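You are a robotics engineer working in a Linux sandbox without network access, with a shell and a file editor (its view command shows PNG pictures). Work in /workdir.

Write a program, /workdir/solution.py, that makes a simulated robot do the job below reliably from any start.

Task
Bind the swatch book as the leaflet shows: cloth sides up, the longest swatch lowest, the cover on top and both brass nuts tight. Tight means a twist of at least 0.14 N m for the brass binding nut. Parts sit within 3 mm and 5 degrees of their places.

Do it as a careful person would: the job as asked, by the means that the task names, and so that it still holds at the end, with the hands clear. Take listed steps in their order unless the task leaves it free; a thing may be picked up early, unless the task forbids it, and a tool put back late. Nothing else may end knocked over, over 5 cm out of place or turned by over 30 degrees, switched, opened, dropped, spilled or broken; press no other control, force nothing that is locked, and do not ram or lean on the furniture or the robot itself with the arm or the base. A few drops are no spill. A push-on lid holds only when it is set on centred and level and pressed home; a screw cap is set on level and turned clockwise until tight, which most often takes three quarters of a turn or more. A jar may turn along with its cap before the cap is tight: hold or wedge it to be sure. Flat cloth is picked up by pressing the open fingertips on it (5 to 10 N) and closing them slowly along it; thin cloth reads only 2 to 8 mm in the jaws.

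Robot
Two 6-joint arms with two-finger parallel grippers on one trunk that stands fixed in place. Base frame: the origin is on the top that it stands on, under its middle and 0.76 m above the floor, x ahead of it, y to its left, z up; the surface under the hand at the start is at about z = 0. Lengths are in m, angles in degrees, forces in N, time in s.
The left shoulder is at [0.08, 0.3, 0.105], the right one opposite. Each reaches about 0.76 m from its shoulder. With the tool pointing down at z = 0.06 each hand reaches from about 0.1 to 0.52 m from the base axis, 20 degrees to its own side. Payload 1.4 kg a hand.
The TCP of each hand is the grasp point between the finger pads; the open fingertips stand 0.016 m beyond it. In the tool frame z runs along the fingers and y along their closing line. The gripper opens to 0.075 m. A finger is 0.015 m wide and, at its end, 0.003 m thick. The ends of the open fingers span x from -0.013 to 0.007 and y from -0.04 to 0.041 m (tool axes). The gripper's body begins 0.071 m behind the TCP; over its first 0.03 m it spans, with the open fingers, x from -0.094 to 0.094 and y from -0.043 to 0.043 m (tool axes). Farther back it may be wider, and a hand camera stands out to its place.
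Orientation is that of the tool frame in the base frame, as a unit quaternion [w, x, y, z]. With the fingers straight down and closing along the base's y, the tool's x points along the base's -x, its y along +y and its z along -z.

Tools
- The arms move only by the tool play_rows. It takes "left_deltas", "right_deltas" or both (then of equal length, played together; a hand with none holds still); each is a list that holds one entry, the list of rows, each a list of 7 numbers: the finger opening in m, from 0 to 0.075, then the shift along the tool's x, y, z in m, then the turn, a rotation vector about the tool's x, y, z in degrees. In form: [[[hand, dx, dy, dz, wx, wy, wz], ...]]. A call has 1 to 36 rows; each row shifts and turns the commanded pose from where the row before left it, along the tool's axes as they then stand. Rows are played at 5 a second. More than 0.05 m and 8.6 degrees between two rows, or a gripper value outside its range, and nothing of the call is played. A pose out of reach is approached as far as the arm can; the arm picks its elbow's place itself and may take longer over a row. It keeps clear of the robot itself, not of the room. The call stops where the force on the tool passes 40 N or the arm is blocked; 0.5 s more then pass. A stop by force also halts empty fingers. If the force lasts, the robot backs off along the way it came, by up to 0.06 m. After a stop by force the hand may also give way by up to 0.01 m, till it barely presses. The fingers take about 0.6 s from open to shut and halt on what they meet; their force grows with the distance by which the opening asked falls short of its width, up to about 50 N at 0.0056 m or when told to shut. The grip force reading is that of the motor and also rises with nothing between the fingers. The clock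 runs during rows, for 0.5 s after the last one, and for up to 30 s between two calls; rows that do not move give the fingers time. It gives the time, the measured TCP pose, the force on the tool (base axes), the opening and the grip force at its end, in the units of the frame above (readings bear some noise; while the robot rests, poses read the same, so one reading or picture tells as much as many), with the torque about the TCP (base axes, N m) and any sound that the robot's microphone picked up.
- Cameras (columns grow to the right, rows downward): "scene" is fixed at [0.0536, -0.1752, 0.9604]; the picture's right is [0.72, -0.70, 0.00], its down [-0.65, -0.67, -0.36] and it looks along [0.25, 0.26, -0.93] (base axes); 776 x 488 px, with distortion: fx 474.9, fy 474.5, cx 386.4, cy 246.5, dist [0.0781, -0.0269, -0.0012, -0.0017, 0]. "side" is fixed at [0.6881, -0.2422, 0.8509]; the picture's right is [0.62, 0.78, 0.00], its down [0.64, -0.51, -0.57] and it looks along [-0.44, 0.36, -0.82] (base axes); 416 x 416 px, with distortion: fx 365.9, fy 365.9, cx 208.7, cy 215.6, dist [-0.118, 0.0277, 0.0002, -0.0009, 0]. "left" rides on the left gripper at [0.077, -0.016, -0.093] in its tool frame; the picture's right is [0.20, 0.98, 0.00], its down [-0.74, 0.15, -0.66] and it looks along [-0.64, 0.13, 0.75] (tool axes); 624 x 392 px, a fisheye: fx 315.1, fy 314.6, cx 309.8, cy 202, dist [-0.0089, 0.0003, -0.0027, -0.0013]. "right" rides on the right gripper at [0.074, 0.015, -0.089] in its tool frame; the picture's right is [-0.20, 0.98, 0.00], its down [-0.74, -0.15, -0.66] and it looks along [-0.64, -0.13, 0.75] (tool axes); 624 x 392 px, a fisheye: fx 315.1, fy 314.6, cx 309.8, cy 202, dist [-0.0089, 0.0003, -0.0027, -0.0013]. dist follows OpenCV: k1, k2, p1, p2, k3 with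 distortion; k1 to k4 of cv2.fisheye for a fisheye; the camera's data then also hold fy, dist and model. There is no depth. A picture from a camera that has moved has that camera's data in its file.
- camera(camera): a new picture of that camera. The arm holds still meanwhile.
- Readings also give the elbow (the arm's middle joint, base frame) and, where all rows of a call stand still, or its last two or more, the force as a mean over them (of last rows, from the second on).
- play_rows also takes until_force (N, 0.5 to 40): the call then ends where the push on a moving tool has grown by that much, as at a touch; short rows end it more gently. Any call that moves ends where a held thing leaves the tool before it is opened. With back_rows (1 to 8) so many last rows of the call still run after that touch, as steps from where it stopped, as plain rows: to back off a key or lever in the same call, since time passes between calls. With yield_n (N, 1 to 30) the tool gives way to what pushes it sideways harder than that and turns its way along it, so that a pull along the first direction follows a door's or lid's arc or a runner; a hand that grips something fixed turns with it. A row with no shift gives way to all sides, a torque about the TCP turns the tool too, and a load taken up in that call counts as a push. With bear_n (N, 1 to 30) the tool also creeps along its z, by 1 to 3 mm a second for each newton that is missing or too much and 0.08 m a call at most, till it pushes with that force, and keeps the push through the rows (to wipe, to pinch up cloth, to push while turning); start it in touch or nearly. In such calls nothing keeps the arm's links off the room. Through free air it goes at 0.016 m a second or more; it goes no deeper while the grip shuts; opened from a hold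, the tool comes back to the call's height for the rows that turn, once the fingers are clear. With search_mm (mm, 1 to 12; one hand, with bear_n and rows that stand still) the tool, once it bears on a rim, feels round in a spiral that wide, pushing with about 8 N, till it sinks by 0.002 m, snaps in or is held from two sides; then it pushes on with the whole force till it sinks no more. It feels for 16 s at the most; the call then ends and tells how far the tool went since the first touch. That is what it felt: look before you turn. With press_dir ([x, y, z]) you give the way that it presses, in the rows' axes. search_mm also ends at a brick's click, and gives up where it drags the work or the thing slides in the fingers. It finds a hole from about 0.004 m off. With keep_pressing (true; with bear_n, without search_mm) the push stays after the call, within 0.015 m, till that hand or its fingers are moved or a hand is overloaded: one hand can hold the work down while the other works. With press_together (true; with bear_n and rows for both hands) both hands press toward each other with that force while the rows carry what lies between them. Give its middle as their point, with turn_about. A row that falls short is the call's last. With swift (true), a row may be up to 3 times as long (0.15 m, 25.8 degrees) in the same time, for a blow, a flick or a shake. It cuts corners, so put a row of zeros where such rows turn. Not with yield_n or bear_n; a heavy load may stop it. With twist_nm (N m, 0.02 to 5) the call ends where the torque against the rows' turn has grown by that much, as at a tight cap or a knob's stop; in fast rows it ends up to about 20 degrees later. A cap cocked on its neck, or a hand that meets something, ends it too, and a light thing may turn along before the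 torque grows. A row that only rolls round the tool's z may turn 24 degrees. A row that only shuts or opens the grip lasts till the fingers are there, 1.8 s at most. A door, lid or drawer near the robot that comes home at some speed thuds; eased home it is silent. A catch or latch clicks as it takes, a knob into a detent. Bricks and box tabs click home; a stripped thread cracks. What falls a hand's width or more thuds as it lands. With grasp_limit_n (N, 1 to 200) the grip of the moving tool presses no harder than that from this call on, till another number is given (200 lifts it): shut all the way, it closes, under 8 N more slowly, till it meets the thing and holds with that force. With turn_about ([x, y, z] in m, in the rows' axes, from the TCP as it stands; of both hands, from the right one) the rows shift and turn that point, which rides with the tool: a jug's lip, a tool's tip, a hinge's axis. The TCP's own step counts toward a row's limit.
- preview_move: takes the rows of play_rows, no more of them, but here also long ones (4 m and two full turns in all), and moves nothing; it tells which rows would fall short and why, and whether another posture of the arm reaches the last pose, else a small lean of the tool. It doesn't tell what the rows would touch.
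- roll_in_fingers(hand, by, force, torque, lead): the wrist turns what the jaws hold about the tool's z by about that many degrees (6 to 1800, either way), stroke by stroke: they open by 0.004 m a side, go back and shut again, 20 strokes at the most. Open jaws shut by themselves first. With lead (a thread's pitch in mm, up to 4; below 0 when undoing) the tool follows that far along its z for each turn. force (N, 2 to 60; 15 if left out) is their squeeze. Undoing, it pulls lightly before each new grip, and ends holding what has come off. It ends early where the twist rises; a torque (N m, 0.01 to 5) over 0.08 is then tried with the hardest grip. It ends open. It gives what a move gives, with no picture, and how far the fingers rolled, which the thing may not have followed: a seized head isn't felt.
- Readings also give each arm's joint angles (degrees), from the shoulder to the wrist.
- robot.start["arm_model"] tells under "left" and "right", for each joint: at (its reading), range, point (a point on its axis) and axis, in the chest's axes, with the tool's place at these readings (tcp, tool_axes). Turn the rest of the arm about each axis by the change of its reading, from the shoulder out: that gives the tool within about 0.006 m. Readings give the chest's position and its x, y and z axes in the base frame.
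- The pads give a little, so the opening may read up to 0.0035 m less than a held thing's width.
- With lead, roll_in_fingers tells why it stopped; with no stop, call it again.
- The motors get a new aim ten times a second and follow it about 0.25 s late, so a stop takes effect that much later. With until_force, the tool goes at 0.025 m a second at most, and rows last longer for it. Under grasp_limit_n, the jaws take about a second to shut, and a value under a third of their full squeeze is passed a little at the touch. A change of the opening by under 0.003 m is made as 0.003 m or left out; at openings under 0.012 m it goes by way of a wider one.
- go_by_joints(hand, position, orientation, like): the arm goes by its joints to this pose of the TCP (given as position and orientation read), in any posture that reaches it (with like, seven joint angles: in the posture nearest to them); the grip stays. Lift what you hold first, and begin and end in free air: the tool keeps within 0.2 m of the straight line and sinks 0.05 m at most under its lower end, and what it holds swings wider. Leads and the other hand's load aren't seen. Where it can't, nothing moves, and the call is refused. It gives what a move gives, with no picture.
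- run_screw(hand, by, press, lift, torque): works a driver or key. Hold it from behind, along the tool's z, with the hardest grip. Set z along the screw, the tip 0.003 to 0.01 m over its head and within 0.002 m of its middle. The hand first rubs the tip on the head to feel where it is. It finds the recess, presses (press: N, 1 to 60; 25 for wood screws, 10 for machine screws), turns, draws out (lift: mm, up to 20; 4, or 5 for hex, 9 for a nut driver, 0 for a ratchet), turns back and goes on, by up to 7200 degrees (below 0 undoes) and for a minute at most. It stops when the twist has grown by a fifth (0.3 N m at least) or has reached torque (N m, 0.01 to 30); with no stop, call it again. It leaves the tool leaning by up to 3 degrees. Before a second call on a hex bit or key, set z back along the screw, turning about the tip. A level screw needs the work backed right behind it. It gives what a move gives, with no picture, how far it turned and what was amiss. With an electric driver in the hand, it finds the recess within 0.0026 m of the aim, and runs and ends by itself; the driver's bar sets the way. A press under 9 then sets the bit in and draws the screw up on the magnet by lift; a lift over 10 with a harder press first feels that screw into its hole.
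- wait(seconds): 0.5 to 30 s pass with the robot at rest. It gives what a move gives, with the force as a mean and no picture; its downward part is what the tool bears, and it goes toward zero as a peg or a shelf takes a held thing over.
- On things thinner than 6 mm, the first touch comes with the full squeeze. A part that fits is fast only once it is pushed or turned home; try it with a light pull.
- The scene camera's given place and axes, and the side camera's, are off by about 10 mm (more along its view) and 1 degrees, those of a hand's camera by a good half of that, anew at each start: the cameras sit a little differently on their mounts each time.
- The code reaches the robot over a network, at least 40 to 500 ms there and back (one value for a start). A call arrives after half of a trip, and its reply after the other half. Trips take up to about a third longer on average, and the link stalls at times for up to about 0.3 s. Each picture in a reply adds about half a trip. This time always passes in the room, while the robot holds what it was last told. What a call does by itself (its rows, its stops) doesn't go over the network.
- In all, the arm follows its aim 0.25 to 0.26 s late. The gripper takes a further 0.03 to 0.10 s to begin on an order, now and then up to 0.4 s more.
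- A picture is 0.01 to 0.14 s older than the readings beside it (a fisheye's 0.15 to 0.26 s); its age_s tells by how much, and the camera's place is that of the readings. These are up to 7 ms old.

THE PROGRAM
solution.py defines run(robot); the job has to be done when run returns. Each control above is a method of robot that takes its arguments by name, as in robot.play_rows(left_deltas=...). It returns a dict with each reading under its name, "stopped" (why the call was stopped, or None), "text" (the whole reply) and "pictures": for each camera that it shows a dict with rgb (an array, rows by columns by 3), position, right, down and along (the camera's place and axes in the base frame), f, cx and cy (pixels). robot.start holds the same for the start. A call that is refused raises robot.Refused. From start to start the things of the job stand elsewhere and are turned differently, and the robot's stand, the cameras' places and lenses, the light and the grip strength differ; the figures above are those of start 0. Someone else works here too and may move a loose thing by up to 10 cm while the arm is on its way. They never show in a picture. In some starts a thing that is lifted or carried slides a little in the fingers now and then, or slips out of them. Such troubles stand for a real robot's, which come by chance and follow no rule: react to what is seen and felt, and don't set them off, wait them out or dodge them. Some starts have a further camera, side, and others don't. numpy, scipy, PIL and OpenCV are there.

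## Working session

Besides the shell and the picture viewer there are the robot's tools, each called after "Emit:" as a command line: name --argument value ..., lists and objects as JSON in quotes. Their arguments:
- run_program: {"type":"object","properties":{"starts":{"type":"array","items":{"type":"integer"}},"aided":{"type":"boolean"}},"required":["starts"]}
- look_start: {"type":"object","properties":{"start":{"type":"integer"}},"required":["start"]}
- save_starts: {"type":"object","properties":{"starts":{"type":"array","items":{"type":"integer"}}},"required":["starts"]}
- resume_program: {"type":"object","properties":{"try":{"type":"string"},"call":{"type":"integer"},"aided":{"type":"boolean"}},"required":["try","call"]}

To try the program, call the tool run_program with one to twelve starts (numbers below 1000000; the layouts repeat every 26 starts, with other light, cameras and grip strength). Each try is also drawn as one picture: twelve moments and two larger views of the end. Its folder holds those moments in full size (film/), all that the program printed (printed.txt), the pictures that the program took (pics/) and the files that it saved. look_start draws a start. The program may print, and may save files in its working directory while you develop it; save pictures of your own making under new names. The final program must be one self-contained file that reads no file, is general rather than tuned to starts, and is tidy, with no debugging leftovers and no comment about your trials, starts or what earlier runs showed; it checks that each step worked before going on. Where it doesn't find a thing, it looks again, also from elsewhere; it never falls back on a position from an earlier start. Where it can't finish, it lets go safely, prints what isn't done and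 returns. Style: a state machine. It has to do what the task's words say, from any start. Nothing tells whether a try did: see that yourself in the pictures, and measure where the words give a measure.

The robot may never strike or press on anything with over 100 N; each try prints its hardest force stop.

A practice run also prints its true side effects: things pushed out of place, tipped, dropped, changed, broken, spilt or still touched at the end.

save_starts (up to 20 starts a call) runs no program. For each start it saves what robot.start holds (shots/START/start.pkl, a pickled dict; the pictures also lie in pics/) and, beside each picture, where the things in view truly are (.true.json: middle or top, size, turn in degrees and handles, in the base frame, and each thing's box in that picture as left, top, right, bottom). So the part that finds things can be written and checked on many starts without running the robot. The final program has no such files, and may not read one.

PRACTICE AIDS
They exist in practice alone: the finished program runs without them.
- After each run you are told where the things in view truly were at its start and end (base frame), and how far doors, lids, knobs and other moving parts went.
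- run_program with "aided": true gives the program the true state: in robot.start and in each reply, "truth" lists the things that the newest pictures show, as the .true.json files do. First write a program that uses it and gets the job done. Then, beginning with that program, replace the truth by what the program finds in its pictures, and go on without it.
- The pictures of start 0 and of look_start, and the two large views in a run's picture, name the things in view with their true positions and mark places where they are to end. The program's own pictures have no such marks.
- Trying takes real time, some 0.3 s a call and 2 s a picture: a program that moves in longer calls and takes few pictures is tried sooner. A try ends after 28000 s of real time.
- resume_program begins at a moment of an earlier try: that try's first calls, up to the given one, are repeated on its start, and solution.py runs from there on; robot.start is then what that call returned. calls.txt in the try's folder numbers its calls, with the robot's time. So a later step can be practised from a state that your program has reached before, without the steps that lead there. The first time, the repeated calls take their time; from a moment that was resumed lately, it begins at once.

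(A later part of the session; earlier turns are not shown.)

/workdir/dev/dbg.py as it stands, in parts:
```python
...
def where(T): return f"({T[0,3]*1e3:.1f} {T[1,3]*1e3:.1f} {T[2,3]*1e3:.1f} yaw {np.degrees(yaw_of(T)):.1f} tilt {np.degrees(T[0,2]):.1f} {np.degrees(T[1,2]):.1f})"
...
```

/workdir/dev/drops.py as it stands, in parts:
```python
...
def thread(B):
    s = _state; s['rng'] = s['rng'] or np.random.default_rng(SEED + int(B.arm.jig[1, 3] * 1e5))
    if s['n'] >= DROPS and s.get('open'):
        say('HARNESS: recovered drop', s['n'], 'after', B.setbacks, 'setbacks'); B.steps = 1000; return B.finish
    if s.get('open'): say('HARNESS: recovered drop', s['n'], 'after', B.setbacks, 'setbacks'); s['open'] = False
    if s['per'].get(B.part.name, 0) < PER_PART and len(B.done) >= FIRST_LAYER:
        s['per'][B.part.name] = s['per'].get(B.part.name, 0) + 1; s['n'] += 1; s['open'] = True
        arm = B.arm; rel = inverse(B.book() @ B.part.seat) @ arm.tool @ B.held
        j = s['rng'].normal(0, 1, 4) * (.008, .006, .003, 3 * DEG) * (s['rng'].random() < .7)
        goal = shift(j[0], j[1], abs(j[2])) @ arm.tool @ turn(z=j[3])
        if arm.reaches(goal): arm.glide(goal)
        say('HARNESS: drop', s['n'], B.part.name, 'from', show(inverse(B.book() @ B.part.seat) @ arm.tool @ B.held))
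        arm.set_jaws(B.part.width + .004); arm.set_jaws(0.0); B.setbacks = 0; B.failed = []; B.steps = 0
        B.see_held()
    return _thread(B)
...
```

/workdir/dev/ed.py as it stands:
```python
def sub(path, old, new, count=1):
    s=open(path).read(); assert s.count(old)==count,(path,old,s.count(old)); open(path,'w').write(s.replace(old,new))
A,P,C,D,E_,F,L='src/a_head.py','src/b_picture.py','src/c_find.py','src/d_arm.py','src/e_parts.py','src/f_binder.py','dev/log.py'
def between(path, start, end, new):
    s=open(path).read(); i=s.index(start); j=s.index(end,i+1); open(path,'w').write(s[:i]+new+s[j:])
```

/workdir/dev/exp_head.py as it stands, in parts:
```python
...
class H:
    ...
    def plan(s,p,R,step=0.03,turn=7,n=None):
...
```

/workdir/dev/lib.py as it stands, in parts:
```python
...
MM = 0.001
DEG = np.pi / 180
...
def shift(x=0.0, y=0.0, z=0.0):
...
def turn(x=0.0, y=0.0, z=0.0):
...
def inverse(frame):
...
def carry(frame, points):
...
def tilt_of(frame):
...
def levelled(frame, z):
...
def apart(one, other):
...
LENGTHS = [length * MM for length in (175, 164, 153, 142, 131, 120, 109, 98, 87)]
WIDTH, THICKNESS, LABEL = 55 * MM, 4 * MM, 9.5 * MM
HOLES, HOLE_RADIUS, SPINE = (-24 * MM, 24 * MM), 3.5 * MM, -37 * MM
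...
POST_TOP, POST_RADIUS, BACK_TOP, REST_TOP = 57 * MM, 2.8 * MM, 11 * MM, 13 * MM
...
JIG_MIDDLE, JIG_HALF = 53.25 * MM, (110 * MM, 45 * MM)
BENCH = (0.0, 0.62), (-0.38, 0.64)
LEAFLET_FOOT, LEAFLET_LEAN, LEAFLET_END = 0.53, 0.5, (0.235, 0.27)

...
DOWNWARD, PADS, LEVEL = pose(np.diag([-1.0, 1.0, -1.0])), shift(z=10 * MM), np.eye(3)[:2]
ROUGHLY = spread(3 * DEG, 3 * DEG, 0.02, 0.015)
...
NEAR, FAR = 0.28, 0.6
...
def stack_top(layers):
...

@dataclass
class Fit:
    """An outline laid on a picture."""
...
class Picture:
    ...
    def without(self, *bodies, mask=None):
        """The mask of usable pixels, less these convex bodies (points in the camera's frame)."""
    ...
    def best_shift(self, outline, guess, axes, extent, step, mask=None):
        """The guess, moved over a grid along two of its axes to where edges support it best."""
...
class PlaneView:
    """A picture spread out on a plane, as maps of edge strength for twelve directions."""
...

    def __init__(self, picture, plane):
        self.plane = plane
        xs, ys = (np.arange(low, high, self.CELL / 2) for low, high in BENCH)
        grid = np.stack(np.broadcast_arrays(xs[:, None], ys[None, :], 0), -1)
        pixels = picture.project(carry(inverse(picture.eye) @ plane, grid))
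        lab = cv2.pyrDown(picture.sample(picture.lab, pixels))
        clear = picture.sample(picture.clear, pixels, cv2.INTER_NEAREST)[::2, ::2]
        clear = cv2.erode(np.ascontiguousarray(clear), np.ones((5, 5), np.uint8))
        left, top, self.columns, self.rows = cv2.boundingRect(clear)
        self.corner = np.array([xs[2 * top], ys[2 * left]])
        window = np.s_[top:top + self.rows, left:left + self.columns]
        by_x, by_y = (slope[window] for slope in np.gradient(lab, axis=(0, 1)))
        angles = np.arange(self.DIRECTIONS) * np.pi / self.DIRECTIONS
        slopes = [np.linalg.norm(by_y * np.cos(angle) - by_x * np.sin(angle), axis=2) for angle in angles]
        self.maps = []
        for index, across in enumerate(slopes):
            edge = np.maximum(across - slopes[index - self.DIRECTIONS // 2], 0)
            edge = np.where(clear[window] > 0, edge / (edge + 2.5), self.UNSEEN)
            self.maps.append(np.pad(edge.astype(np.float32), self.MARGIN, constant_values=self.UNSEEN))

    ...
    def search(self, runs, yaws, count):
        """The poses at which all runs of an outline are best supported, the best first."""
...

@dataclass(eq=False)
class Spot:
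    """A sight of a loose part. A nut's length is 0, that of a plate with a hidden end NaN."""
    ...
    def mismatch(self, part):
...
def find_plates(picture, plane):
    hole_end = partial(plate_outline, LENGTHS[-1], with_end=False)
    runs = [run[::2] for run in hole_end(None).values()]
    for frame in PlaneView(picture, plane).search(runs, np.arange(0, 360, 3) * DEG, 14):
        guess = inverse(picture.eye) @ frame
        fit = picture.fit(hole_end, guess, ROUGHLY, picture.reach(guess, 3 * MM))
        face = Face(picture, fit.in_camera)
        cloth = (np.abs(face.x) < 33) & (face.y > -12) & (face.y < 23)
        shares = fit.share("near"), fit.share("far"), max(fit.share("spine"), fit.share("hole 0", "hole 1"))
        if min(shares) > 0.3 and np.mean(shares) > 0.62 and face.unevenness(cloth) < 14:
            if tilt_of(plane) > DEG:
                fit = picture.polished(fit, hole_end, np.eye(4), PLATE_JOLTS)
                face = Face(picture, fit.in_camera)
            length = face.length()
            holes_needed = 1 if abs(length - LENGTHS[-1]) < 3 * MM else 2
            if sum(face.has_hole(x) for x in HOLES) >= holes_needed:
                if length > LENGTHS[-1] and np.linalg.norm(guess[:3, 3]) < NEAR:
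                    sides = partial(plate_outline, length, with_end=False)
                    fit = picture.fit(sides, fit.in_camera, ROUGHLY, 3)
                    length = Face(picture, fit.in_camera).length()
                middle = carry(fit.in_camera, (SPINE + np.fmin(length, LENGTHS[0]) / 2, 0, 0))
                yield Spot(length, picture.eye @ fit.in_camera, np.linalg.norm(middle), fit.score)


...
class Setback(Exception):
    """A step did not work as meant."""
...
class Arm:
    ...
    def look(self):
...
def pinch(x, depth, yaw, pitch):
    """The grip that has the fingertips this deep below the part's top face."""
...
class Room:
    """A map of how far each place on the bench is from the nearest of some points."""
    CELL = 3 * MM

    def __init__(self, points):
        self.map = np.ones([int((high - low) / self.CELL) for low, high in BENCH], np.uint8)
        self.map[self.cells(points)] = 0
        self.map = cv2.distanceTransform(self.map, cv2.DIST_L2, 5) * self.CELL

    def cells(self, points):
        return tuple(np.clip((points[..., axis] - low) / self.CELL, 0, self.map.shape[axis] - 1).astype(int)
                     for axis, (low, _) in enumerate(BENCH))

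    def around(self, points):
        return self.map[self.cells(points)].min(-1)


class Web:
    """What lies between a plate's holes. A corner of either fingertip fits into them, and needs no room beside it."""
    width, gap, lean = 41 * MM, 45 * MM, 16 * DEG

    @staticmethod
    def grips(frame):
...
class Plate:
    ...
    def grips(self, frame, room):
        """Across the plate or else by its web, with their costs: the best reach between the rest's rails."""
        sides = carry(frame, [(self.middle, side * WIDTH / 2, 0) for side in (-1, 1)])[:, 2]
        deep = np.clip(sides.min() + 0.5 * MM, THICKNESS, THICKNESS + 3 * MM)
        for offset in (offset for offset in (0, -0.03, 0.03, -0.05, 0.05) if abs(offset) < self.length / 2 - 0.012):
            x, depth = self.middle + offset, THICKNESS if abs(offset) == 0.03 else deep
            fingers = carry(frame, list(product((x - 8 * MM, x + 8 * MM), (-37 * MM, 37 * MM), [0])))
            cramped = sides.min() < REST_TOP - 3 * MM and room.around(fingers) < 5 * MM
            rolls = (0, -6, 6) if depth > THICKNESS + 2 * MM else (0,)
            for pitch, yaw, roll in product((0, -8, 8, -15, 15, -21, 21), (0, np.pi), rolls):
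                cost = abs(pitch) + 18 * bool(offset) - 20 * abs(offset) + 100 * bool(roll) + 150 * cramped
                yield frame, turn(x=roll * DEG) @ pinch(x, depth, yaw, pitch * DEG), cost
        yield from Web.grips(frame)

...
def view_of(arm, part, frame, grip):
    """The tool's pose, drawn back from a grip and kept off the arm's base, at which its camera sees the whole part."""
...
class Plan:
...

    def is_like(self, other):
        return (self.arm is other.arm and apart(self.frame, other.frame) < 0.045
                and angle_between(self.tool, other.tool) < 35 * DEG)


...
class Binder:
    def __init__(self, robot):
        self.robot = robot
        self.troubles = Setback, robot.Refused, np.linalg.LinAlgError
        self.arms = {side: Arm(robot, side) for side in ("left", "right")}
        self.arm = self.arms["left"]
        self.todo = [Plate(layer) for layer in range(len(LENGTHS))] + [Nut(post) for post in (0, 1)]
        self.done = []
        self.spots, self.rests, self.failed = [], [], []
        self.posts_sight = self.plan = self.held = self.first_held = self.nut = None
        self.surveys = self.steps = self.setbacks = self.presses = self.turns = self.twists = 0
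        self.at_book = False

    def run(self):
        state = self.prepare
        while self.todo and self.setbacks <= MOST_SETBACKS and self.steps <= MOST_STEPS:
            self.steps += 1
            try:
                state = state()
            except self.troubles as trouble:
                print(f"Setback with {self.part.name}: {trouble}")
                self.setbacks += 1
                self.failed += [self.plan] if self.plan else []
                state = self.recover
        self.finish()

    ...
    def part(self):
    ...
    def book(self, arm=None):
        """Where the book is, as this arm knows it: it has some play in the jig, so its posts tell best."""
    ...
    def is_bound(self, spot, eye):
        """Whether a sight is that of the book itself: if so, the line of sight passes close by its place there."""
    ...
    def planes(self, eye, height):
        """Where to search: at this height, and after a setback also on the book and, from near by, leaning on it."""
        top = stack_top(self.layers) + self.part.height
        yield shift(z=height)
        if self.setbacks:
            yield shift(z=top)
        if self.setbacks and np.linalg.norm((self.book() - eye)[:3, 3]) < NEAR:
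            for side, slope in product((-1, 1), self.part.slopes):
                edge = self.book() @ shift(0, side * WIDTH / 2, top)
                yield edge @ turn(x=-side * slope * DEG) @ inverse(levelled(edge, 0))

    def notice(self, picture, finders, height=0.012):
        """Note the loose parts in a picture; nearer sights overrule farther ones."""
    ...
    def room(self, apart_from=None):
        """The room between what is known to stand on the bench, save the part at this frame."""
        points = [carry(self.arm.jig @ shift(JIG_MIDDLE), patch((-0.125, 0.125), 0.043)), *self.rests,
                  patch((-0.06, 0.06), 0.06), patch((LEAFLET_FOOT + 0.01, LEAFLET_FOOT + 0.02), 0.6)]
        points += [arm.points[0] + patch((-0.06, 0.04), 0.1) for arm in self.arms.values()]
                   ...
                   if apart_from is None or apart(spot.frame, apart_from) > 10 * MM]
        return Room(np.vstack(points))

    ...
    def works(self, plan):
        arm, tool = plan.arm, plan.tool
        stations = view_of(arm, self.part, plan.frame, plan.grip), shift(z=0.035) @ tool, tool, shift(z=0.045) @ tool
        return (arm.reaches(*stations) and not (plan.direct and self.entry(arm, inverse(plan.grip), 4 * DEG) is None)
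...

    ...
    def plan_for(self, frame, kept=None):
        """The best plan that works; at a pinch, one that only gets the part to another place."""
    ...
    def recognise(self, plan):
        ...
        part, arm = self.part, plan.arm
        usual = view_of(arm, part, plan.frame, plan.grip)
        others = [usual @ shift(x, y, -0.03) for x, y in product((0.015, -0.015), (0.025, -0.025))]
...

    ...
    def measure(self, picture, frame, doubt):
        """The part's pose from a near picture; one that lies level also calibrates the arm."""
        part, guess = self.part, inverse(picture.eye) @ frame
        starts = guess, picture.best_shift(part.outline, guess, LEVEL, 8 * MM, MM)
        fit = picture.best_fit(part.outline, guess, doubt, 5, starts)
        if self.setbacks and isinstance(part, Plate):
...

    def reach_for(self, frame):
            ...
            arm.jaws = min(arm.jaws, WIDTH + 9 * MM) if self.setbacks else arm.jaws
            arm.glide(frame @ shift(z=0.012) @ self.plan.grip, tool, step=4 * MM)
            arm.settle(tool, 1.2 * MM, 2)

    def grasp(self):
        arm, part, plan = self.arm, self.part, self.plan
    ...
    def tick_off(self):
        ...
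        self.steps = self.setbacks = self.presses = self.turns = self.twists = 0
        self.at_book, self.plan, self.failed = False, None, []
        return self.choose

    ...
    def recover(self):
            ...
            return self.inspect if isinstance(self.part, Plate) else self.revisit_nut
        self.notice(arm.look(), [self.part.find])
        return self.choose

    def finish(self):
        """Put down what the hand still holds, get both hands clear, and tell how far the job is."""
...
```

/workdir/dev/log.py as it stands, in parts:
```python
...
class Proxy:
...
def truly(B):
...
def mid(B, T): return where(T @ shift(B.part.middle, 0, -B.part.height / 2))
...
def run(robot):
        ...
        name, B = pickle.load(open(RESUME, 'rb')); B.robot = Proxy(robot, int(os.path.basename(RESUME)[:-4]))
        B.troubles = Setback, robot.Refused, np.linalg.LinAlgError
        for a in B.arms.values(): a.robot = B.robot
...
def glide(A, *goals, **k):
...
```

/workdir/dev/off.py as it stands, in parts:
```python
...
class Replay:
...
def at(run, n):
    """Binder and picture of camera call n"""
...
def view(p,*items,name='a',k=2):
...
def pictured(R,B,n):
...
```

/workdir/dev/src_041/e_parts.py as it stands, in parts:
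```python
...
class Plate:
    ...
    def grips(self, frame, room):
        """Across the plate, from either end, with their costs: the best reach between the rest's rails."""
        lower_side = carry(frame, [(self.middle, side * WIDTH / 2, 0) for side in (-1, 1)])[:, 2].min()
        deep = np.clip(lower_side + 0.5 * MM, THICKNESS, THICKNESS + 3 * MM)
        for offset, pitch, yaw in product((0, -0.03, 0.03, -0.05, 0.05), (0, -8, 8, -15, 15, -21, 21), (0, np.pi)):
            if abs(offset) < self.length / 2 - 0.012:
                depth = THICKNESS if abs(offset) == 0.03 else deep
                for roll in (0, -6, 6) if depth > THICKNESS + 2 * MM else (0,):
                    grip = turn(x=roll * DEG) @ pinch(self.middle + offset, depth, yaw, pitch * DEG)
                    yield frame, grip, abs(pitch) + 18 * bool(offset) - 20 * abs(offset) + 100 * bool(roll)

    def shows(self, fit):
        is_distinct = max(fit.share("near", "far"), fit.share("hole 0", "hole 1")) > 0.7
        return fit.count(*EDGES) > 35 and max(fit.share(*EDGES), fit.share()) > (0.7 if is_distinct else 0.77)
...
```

View /workdir/v/a.png

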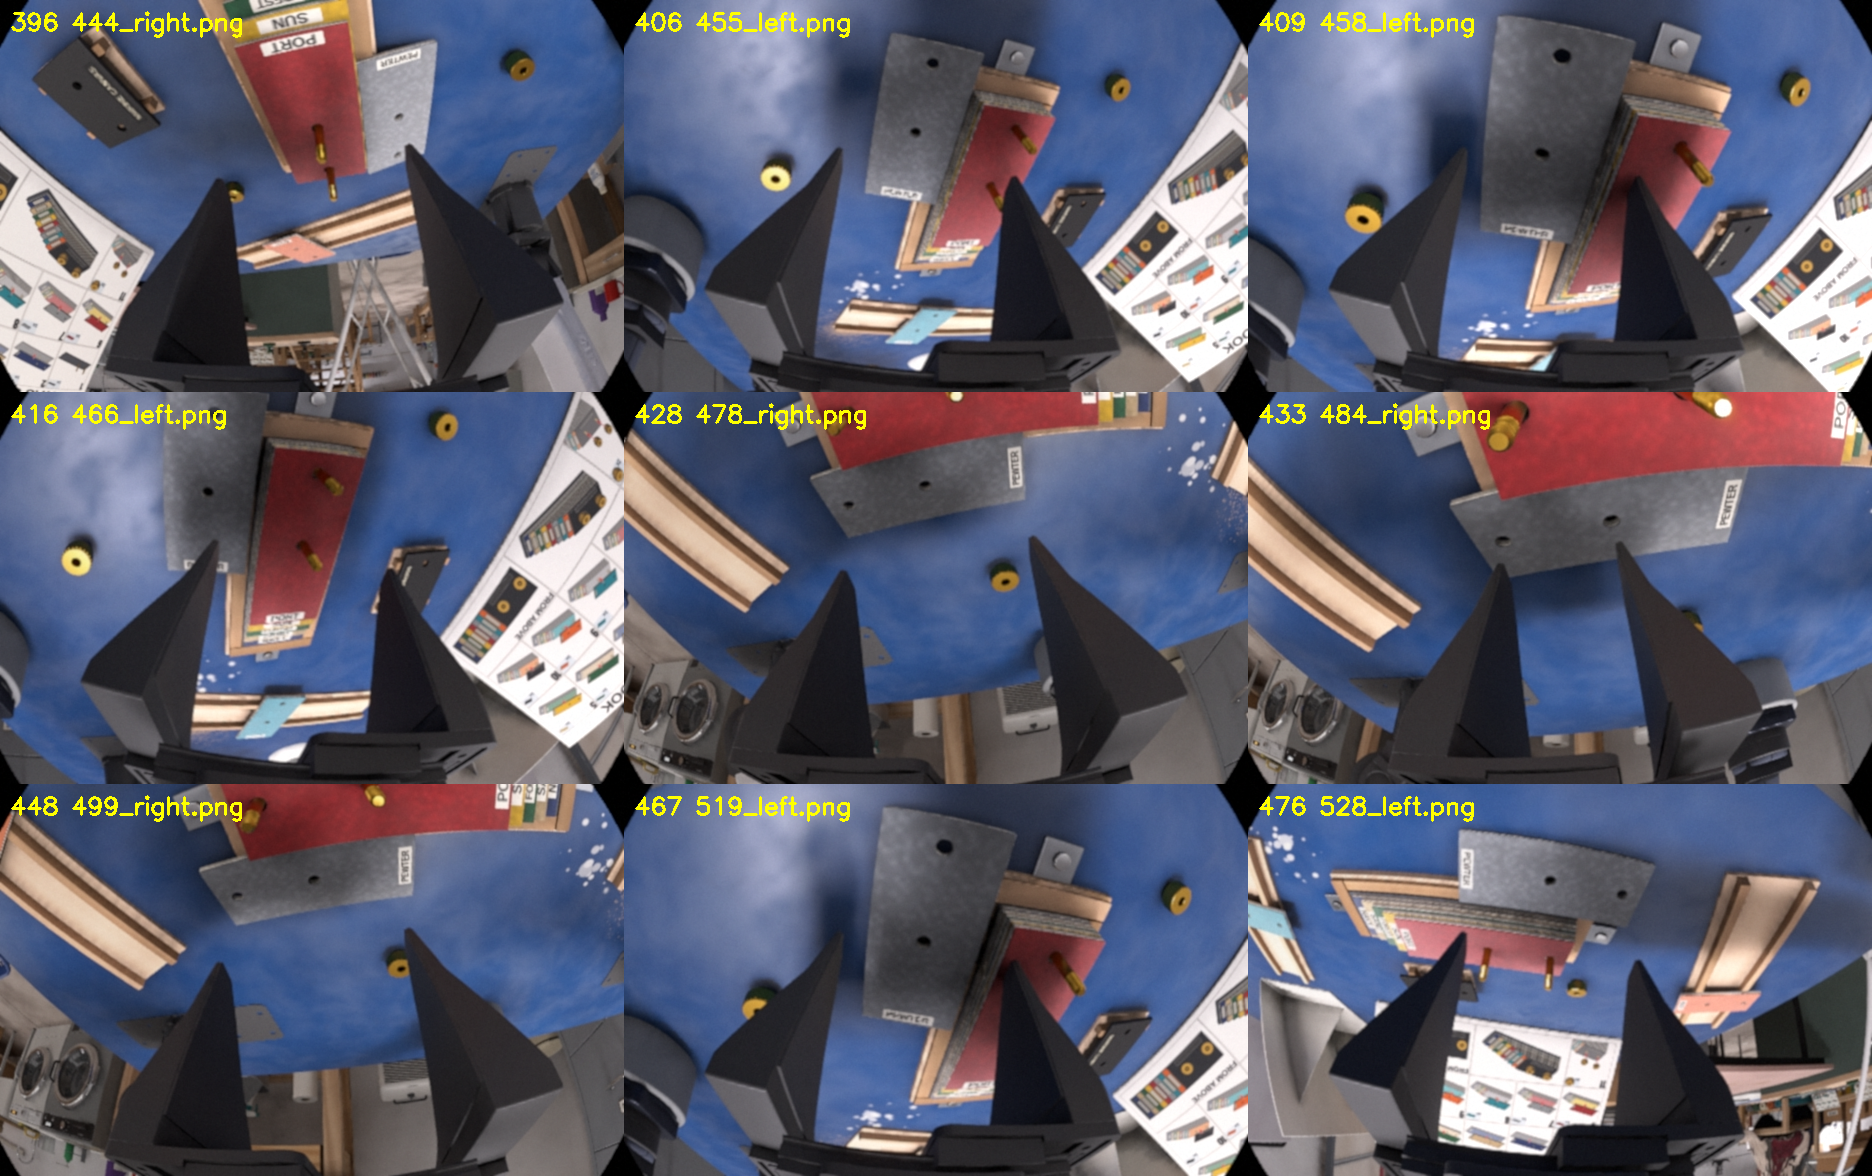

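```bash
cd /workdir && cat > /tmp/p1.py <<'EOF'
exec(open('/workdir/dev/ed.py').read())
sub(E_,'''        sides = carry(frame, [(self.middle, side * WIDTH / 2, 0) for side in (-1, 1)])[:, 2]
        deep = np.clip(sides.min() + 0.5 * MM, THICKNESS, THICKNESS + 3 * MM)
        for offset in (offset for offset in (0, -0.03, 0.03, -0.05, 0.05) if abs(offset) < self.length / 2 - 0.012):
            x, depth = self.middle + offset, THICKNESS if abs(offset) == 0.03 else deep
            fingers = carry(frame, list(product((x - 8 * MM, x + 8 * MM), (-37 * MM, 37 * MM), [0])))
            cramped = sides.min() < REST_TOP - 3 * MM and room.around(fingers) < 5 * MM
            rolls = (0, -6, 6) if depth > THICKNESS + 2 * MM else (0,)
            for pitch, yaw, roll in product((0, -8, 8, -15, 15, -21, 21), (0, np.pi), rolls):
                cost = abs(pitch) + 18 * bool(offset) - 20 * abs(offset) + 100 * bool(roll) + 150 * cramped
                yield frame, turn(x=roll * DEG) @ pinch(x, depth, yaw, pitch * DEG), cost
''','''        lower_side = carry(frame, [(self.middle, side * WIDTH / 2, 0) for side in (-1, 1)])[:, 2].min()
        deep = np.clip(lower_side + 0.5 * MM, THICKNESS, THICKNESS + 3 * MM)
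        for offset in (0, -0.03, 0.03, -0.05, 0.05):
            x, depth = self.middle + offset, THICKNESS if abs(offset) == 0.03 else deep
            tips = carry(frame, list(product((x - 8 * MM, x + 8 * MM), (-35 * MM, 35 * MM), [-depth])))
            if abs(offset) < self.length / 2 - 0.012 and not any(map(room.blocks, tips)):
                rolls = (0, -6, 6) if depth > THICKNESS + 2 * MM else (0,)
                for pitch, yaw, roll in product((0, -8, 8, -15, 15, -21, 21), (0, np.pi), rolls):
                    grip = turn(x=roll * DEG) @ pinch(x, depth, yaw, pitch * DEG)
                    yield frame, grip, abs(pitch) + 18 * bool(offset) - 20 * abs(offset) + 100 * bool(roll)
''')
sub(E_,'''    """A map of how far each place on the bench is from the nearest of some points."""
    CELL = 3 * MM

    def __init__(self, points):
''','''    """A map of how far each place on the bench is from the nearest of some points, and the book's top face."""
    CELL = 3 * MM

    def __init__(self, points, book_top):
        self.book_top = book_top
''')
sub(E_,'''        return self.map[self.cells(points)].min(-1)
''','''        return self.map[self.cells(points)].min(-1)

    def blocks(self, tip):
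        """Whether a fingertip that is to go here would come down on the book, or on something low."""
        x, y, z = carry(inverse(self.book_top), tip)
        return (SPINE - 3 * MM < x < SPINE + LENGTHS[0] and abs(y) < WIDTH / 2 + 2 * MM and z < -2 * MM
                or tip[2] < 4 * MM and self.around(tip[None]) < 7 * MM)
''')
sub(F,'return Room(np.vstack(points))','return Room(np.vstack(points), self.book() @ shift(z=stack_top(self.layers)))')
sub(E_,'''@dataclass
class Plan:''','''@dataclass(eq=False)
class Plan:''')
sub(E_,'''    def is_like(self, other):''','''    def view(self, part):
        """Where to look at the part from; along it even if the grip is not, for the book may hide one of its sides."""
        if not self.by_web:
            return view_of(self.arm, part, self.frame, self.grip)
        views = [view_of(self.arm, part, levelled(self.frame, self.frame[2, 3]), pinch(part.middle, 0, yaw, pitch))
                 for pitch, yaw in product((0, -15 * DEG, 15 * DEG), (0, np.pi))]
        return next(filter(self.arm.reaches, views), views[0])

    def is_like(self, other):''')
sub(F,'stations = view_of(arm, self.part, plan.frame, plan.grip), shift','stations = plan.view(self.part), shift')
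sub(F,'usual = view_of(arm, part, plan.frame, plan.grip)','usual = plan.view(part)')
sub(F,'self.spots, self.rests, self.failed = [], [], []','self.spots, self.rests, self.failed = [], [], set()')
sub(F,'self.failed += [self.plan] if self.plan else []','self.failed |= {self.plan} - {None}')
sub(F,'self.at_book, self.plan, self.failed = False, None, []','self.at_book, self.plan, self.failed = False, None, set()')
sub(F,'''        self.notice(arm.look(), [self.part.find])
        return self.choose

    def finish''','''        if not any(spot.distance < NEAR and spot.mismatch(self.part) < 6 * MM for spot in self.spots):
            self.notice(arm.look(), [self.part.find])
        return self.choose

    def finish''')
sub(F,'''        part, guess = self.part, inverse(picture.eye) @ frame
        starts = guess, picture.best_shift(part.outline, guess, LEVEL, 8 * MM, MM)
''','''        part, camera = self.part, inverse(picture.eye)
        guess, highest = camera @ frame, carry(frame, part.body)[:, 2].max()
        picture.clear = picture.without(*(carry(camera @ self.book() @ bound.seat, bound.body)
                                          for bound in self.done if bound.seat[2, 3] > highest + 2 * MM))
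        starts = guess, picture.best_shift(part.outline, guess, LEVEL, 8 * MM, MM)
''')
sub(F,'''            arm.glide(frame @ shift(z=0.012) @ self.plan.grip, tool, step=4 * MM)
''','''            arm.glide(frame @ shift(z=0.012) @ self.plan.grip, tool, step=4 * MM)
            if (arm.tool - tool)[2, 3] > 9 * MM:
                raise Setback("a finger came down on something")
''')
# planes with extents
sub(C,'''    def __init__(self, picture, plane):
        self.plane = plane
        xs, ys = (np.arange(low, high, self.CELL / 2) for low, high in BENCH)''','''    def __init__(self, picture, plane, extent=BENCH):
        self.plane = plane
        xs, ys = (np.arange(low, high, self.CELL / 2) for low, high in extent)''')
sub(C,'''    for frame in PlaneView(picture, plane).search(runs, np.arange(0, 360, 3) * DEG, 14):
''','''    is_sloped = tilt_of(plane) > DEG
    extent, count = (BESIDE_BOOK, 4) if is_sloped else (BENCH, 14)
    for frame in PlaneView(picture, plane, extent).search(runs, np.arange(0, 360, 3) * DEG, count):
''')
sub(C,'if tilt_of(plane) > DEG:\n                fit','if is_sloped:\n                fit')
sub(A,'''BENCH = (0.0, 0.62), (-0.38, 0.64)
''','''BENCH, BESIDE_BOOK = ((0.0, 0.62), (-0.38, 0.64)), ((-0.18, 0.18), (-0.025, 0.09))
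''')
sub(F,'''            for side, slope in product((-1, 1), self.part.slopes):
                edge = self.book() @ shift(0, side * WIDTH / 2, top)
                yield edge @ turn(x=-side * slope * DEG) @ inverse(levelled(edge, 0))
''','''            for yaw, slope in product((0, np.pi), self.part.slopes):
                yield self.book() @ turn(z=yaw) @ shift(0, WIDTH / 2, top) @ turn(x=-slope * DEG)
''')
EOF
python3 /tmp/p1.py; sed -i 's/B.failed = \[\]/B.failed = set()/' dev/drops.py; cat >> dev/off.py <<'EOF'
_cp3=cp
def cp(run,n):
    name,B,n=_cp3(run,n); B.failed=set(B.failed); return name,B,n
EOF
sed -i "s/        B.troubles = Setback, robot.Refused, np.linalg.LinAlgError/&; B.failed = set(B.failed)/" dev/log.py
cat > /tmp/t1.py <<'EOF'
exec(open('/workdir/dev/off.py').read())
import time
name,B0,_=cp('036_start32',161)
def get(run,n):
    if run[:3] in('039','040','041'):
        R=Replay(run); B0.robot=Proxy(R,0); B0.setbacks=1; return B0,pictured(R,B0,n)
    return at(run,n)
for run,n in [('040_start32',165),('037_start32',181),('037_start32',245),('036_start167',222),('036_start32',164)]+[('042_start32',n) for n in (220,321,325,395,404,415,463,469,483,492,498)]:
    B,p=get(run,n); B.setbacks=max(1,B.setbacks); B.spots=[]
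    print(run,n,truly(B)); 
    for pl in B.planes(p.eye,.012):
        t=time.time(); S=list(find_plates(p,pl)); t=time.time()-t
        print(f'    {np.degrees(tilt_of(pl)):.0f} {t:.1f}s',*[f'{s.length*1e3:.0f} {mid(B,s.frame)} {s.score:.0f} |' for s in S if apart(s.frame,B.book())<.1 and not B.is_bound(s,p.eye)],end='')
    print()
EOF
python3 /tmp/t1.py
```

```text
040_start32 165 TRUE(327 86 17 yaw -90 tilt 34)
    0 0.9s    0 0.8s    15 0.2s    30 1.0s 130 (324.8 88.1 18.0 yaw -91.2 tilt 31.7 -0.4) 71 |    45 0.2s    15 0.2s    30 0.2s    45 0.2s
037_start32 181 TRUE(334 85 10 yaw -90 tilt 16)
    0 0.7s 122 (333.0 87.6 11.6 yaw -90.7 tilt -0.4 1.1) 45 |    0 0.7s    15 0.6s 129 (333.3 85.9 9.7 yaw -90.7 tilt 17.8 0.9) 58 |    30 0.6s 129 (333.4 85.9 9.8 yaw -90.7 tilt 18.3 0.9) 58 |    45 0.2s    15 0.1s    30 0.1s    45 0.1s
037_start32 245 TRUE(336 85 8 yaw -90 tilt 14)
    0 0.8s    0 0.8s    15 0.7s 122 (332.7 78.1 14.4 yaw -90.6 tilt 13.3 1.5) 50 |    30 1.5s 130 (336.1 90.7 3.8 yaw -90.3 tilt 13.9 0.2) 66 |    45 0.2s    15 0.1s    30 0.1s    45 0.1s
036_start167 222 TRUE(330 141 23 yaw -95 tilt 30)
    0 0.6s    0 0.6s    15 0.1s    30 0.5s 120 (329.6 141.3 22.2 yaw -95.0 tilt 29.1 3.5) 62 |    45 0.1s    15 0.1s    30 0.1s    45 0.1s
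036_start32 164 TRUE(330 84 16 yaw -90 tilt 31)
    0 0.7s    0 0.6s    15 0.1s    30 0.8s 132 (329.0 84.0 15.1 yaw -91.3 tilt 29.1 -0.9) 67 |    45 0.1s    15 0.5s    30 0.6s    45 0.1s
042_start32 220 TRUE(340 78 8 yaw -90 tilt 12)
    0 0.6s    0 0.5s    15 0.7s 131 (339.5 78.9 7.4 yaw -90.3 tilt 12.7 -0.3) 65 |    30 0.1s    45 0.1s    15 0.1s    30 0.1s    45 0.1s
042_start32 321 TRUE(351 87 5 yaw -87 tilt 6)
    0 0.5s 130 (349.7 86.4 5.2 yaw -88.4 tilt 6.0 0.2) 50 |    0 0.5s    15 0.6s 128 (348.8 86.8 7.6 yaw -88.5 tilt 7.2 0.4) 54 |    30 0.1s    45 0.1s    15 0.1s    30 0.1s    45 0.1s
042_start32 325 TRUE(351 87 5 yaw -87 tilt 6)
    0 0.8s 128 (344.0 87.1 9.9 yaw -89.6 tilt 2.4 2.0) 49 |    0 0.9s 111 (335.5 81.7 19.8 yaw -90.1 tilt 3.3 -1.0) 36 |    15 1.0s 131 (350.6 88.8 3.8 yaw -88.2 tilt 6.3 0.4) 67 |    30 0.2s    45 0.2s    15 1.0s    30 0.2s    45 0.2s
042_start32 395 TRUE(224 116 9 yaw -90 tilt 14)
    0 0.9s 116 (223.7 127.6 4.7 yaw -90.3 tilt -3.3 -2.2) 46 |    0 0.8s    15 0.3s    30 0.7s    45 0.1s    15 0.9s 119 (225.6 117.3 15.1 yaw -88.8 tilt -14.2 1.3) 56 |    30 0.3s    45 0.1s
042_start32 404 TRUE(224 116 9 yaw -90 tilt 14)
    0 0.6s 118 (223.7 119.1 10.4 yaw -90.8 tilt -7.7 0.3) 40 |    0 0.6s    15 0.1s    30 0.1s    45 0.1s    15 0.9s 122 (224.4 118.8 7.8 yaw -90.5 tilt -13.4 -0.6) 46 |    30 0.9s 122 (224.5 118.8 7.5 yaw -90.4 tilt -14.6 -0.6) 46 |    45 0.1s
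042_start32 415 TRUE(221 116 8 yaw -90 tilt 13)
    0 0.6s 122 (221.0 118.4 7.5 yaw -90.6 tilt -3.6 1.1) 31 |    0 0.6s    15 0.1s    30 0.1s    45 0.1s    15 0.1s    30 0.1s    45 0.1s
042_start32 463 TRUE(220 126 8 yaw -90 tilt 12)
    0 0.6s 122 (219.7 128.9 5.1 yaw -90.9 tilt -4.2 -1.3) 44 |    0 0.5s    15 0.1s    30 0.1s    45 0.1s    15 1.7s    30 0.4s    45 0.2s
042_start32 469 TRUE(220 126 8 yaw -90 tilt 12)
    0 0.8s 120 (219.7 128.1 9.2 yaw -90.8 tilt -4.7 -0.4) 44 |    0 0.7s    15 0.9s    30 0.1s    45 0.1s    15 1.1s    30 1.4s 120 (219.6 127.7 8.3 yaw -91.0 tilt -14.1 0.0) 43 |    45 0.2s
042_start32 483 TRUE(220 126 8 yaw -90 tilt 12)
    0 0.9s 120 (218.5 132.3 11.6 yaw -89.9 tilt -10.7 1.1) 47 |    0 0.8s    15 0.5s    30 0.1s    45 0.1s    15 1.7s 120 (218.5 132.7 11.1 yaw -89.9 tilt -12.5 0.9) 49 |    30 1.2s 120 (217.9 132.2 11.7 yaw -90.1 tilt -23.5 1.2) 38 |    45 0.2s
042_start32 492 TRUE(220 126 8 yaw -90 tilt 12)
    0 0.9s 120 (219.9 133.2 7.5 yaw -89.9 tilt -11.2 -0.1) 52 |    0 0.9s    15 0.2s    30 0.1s    45 0.2s    15 0.7s    30 1.2s 120 (219.9 133.2 7.5 yaw -89.9 tilt -12.1 -0.1) 52 |    45 0.2s
042_start32 498 TRUE(220 126 8 yaw -90 tilt 12)
    0 1.1s    0 1.0s    15 0.2s    30 0.6s    45 0.1s    15 0.5s 120 (219.0 127.8 7.6 yaw -92.4 tilt -12.9 1.5) 50 |    30 0.6s    45 0.1s
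```

```bash
cd /workdir && cat > /tmp/t3.py <<'EOF'
exec(open('/workdir/dev/off.py').read())
import time
Binder.is_clear=lambda *a:True
for run,n in [('042_start32',n) for n in (433,428,176,231,236)]:
    B,p=at(run,n); B.setbacks=1
    try: B.measure(p,B.plan.frame,ROUGHLY)
    except Setback as e: print(e)
name,B,_=cp('042_start32',401); B.failed=set(); B.robot=Proxy(Replay('042_start32'),0)
book=B.book(); print(where(book)); B.spots=[s for s in B.spots if s.mismatch(B.part)>.006]
for side in (1,-1):
  for off,z,tilt in ((62,9,13),(57,11,14),(72,7,6),(85,4,0),(48,19,32),(44,24,45),(35,30,20)):
    f=book@shift(0,side*off*MM,z*MM)@turn(x=-side*tilt*DEG); t=time.time()
    print(side,off,tilt,end='')
    try: B.plan_for(f)
    except Setback as e: print(e)
    if time.time()-t>2: print('      ',time.time()-t)
EOF
python3 /tmp/t3.py
```

```text
    measure (217.7 123.9 6.7 yaw -90.4 tilt -11.7 -0.8) spine:15/15 near:29/29 far:5/5 hole 0:17/20 hole 1:17/20 end:8/12 TRUE(221 116 8 yaw -90 tilt 13)
    measure (217.6 126.0 6.1 yaw -89.9 tilt -11.8 -0.8) spine:18/18 near:34/34 far:6/6 hole 0:10/20 hole 1:15/20 end:8/13 TRUE(221 116 8 yaw -90 tilt 13)
    measure (325.0 88.2 16.9 yaw -91.0 tilt 31.6 -0.3) spine:18/18 near:37/37 far:37/37 hole 0:16/20 hole 1:15/20 end:12/14 TRUE(327 86 17 yaw -90 tilt 34)
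    measure (338.9 79.7 8.2 yaw -90.4 tilt 13.1 0.1) spine:17/17 near:0/0 far:37/37 hole 0:20/20 hole 1:20/20 end:11/13 TRUE(340 78 8 yaw -90 tilt 12)
    measure (338.1 79.8 7.8 yaw -90.3 tilt 12.5 0.0) spine:16/16 near:0/0 far:31/31 hole 0:20/20 hole 1:20/20 end:11/12 TRUE(340 78 8 yaw -90 tilt 12)
(279.8 121.6 0.0 yaw -89.7 tilt 0.0 0.0)
1 62 13    plan left (341.8 122.0 9.0 yaw -89.7 tilt 12.9 0.1) S 20 by web over 0
1 57 14    plan left (336.8 121.9 11.0 yaw -89.7 tilt 13.9 0.1) S 20 by web over 0
1 72 6    plan left (351.8 122.0 7.0 yaw -89.7 tilt 6.0 0.0) S 8  over 0
1 85 0    plan left (364.8 122.1 4.0 yaw -89.7 tilt 0.0 0.0) S 20 by web over 0
1 48 32    plan left (327.8 121.9 19.0 yaw -89.7 tilt 30.4 0.2) S 30 by web over 0
1 44 45    plan left (323.8 121.9 24.0 yaw -89.7 tilt 40.5 0.2) S 40 by web over 0
       2.316836357116699
1 35 20    plan right (314.8 121.8 30.0 yaw -89.7 tilt 19.6 0.1) R 21  over 0
-1 62 13    plan right (217.8 121.3 9.0 yaw -89.7 tilt -12.9 -0.1) S 20 by web over 0
-1 57 14    plan right (222.8 121.3 11.0 yaw -89.7 tilt -13.9 -0.1) S 20 by web over 0
-1 72 6    plan left (207.8 121.2 7.0 yaw -89.7 tilt -6.0 -0.0) S 0  over 0
-1 85 0    plan right (194.8 121.1 4.0 yaw -89.7 tilt 0.0 0.0) S 20 by web over 0
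-1 48 32    plan left (231.8 121.3 19.0 yaw -89.7 tilt -30.4 -0.2) S 0  over 0
-1 44 45    plan left (235.8 121.4 24.0 yaw -89.7 tilt -40.5 -0.2) S 0  over 0
-1 35 20    plan left (244.8 121.4 30.0 yaw -89.7 tilt -19.6 -0.1) S 0  over 0
```

```bash
cd /workdir && sed -i 's/self.around(tip\[None\]) < 7 \* MM/self.around(tip[None]) < 5 * MM/' src/e_parts.py && sed -i 's/^DROPS, PER_PART, SEED, FIRST_LAYER = .*/DROPS, PER_PART, SEED, FIRST_LAYER = 8, 1, 1, 1/' dev/drops.py && grep -n "cloth_end\|PlaneView\|LevelView\|find_plates" dev/mock.py; (timeout 500 python3 dev/mock.py 3 | tail -1); ./build.sh dev/dbg.py dev/log.py dev/drops.py
```

```text
39:find_plates,find_nuts=finder(False),finder(True); Plate.find,Nut.find=staticmethod(find_plates),staticmethod(find_nuts)
51:Face.cloth_end=lambda f,*a: m.B.part.length+SPINE
END 680.3999999999993 323 10 {'own': (0.099, 164), 'trunk': (0.112, 164), 'other': (0.135, 175)}
2000 solution.py
```

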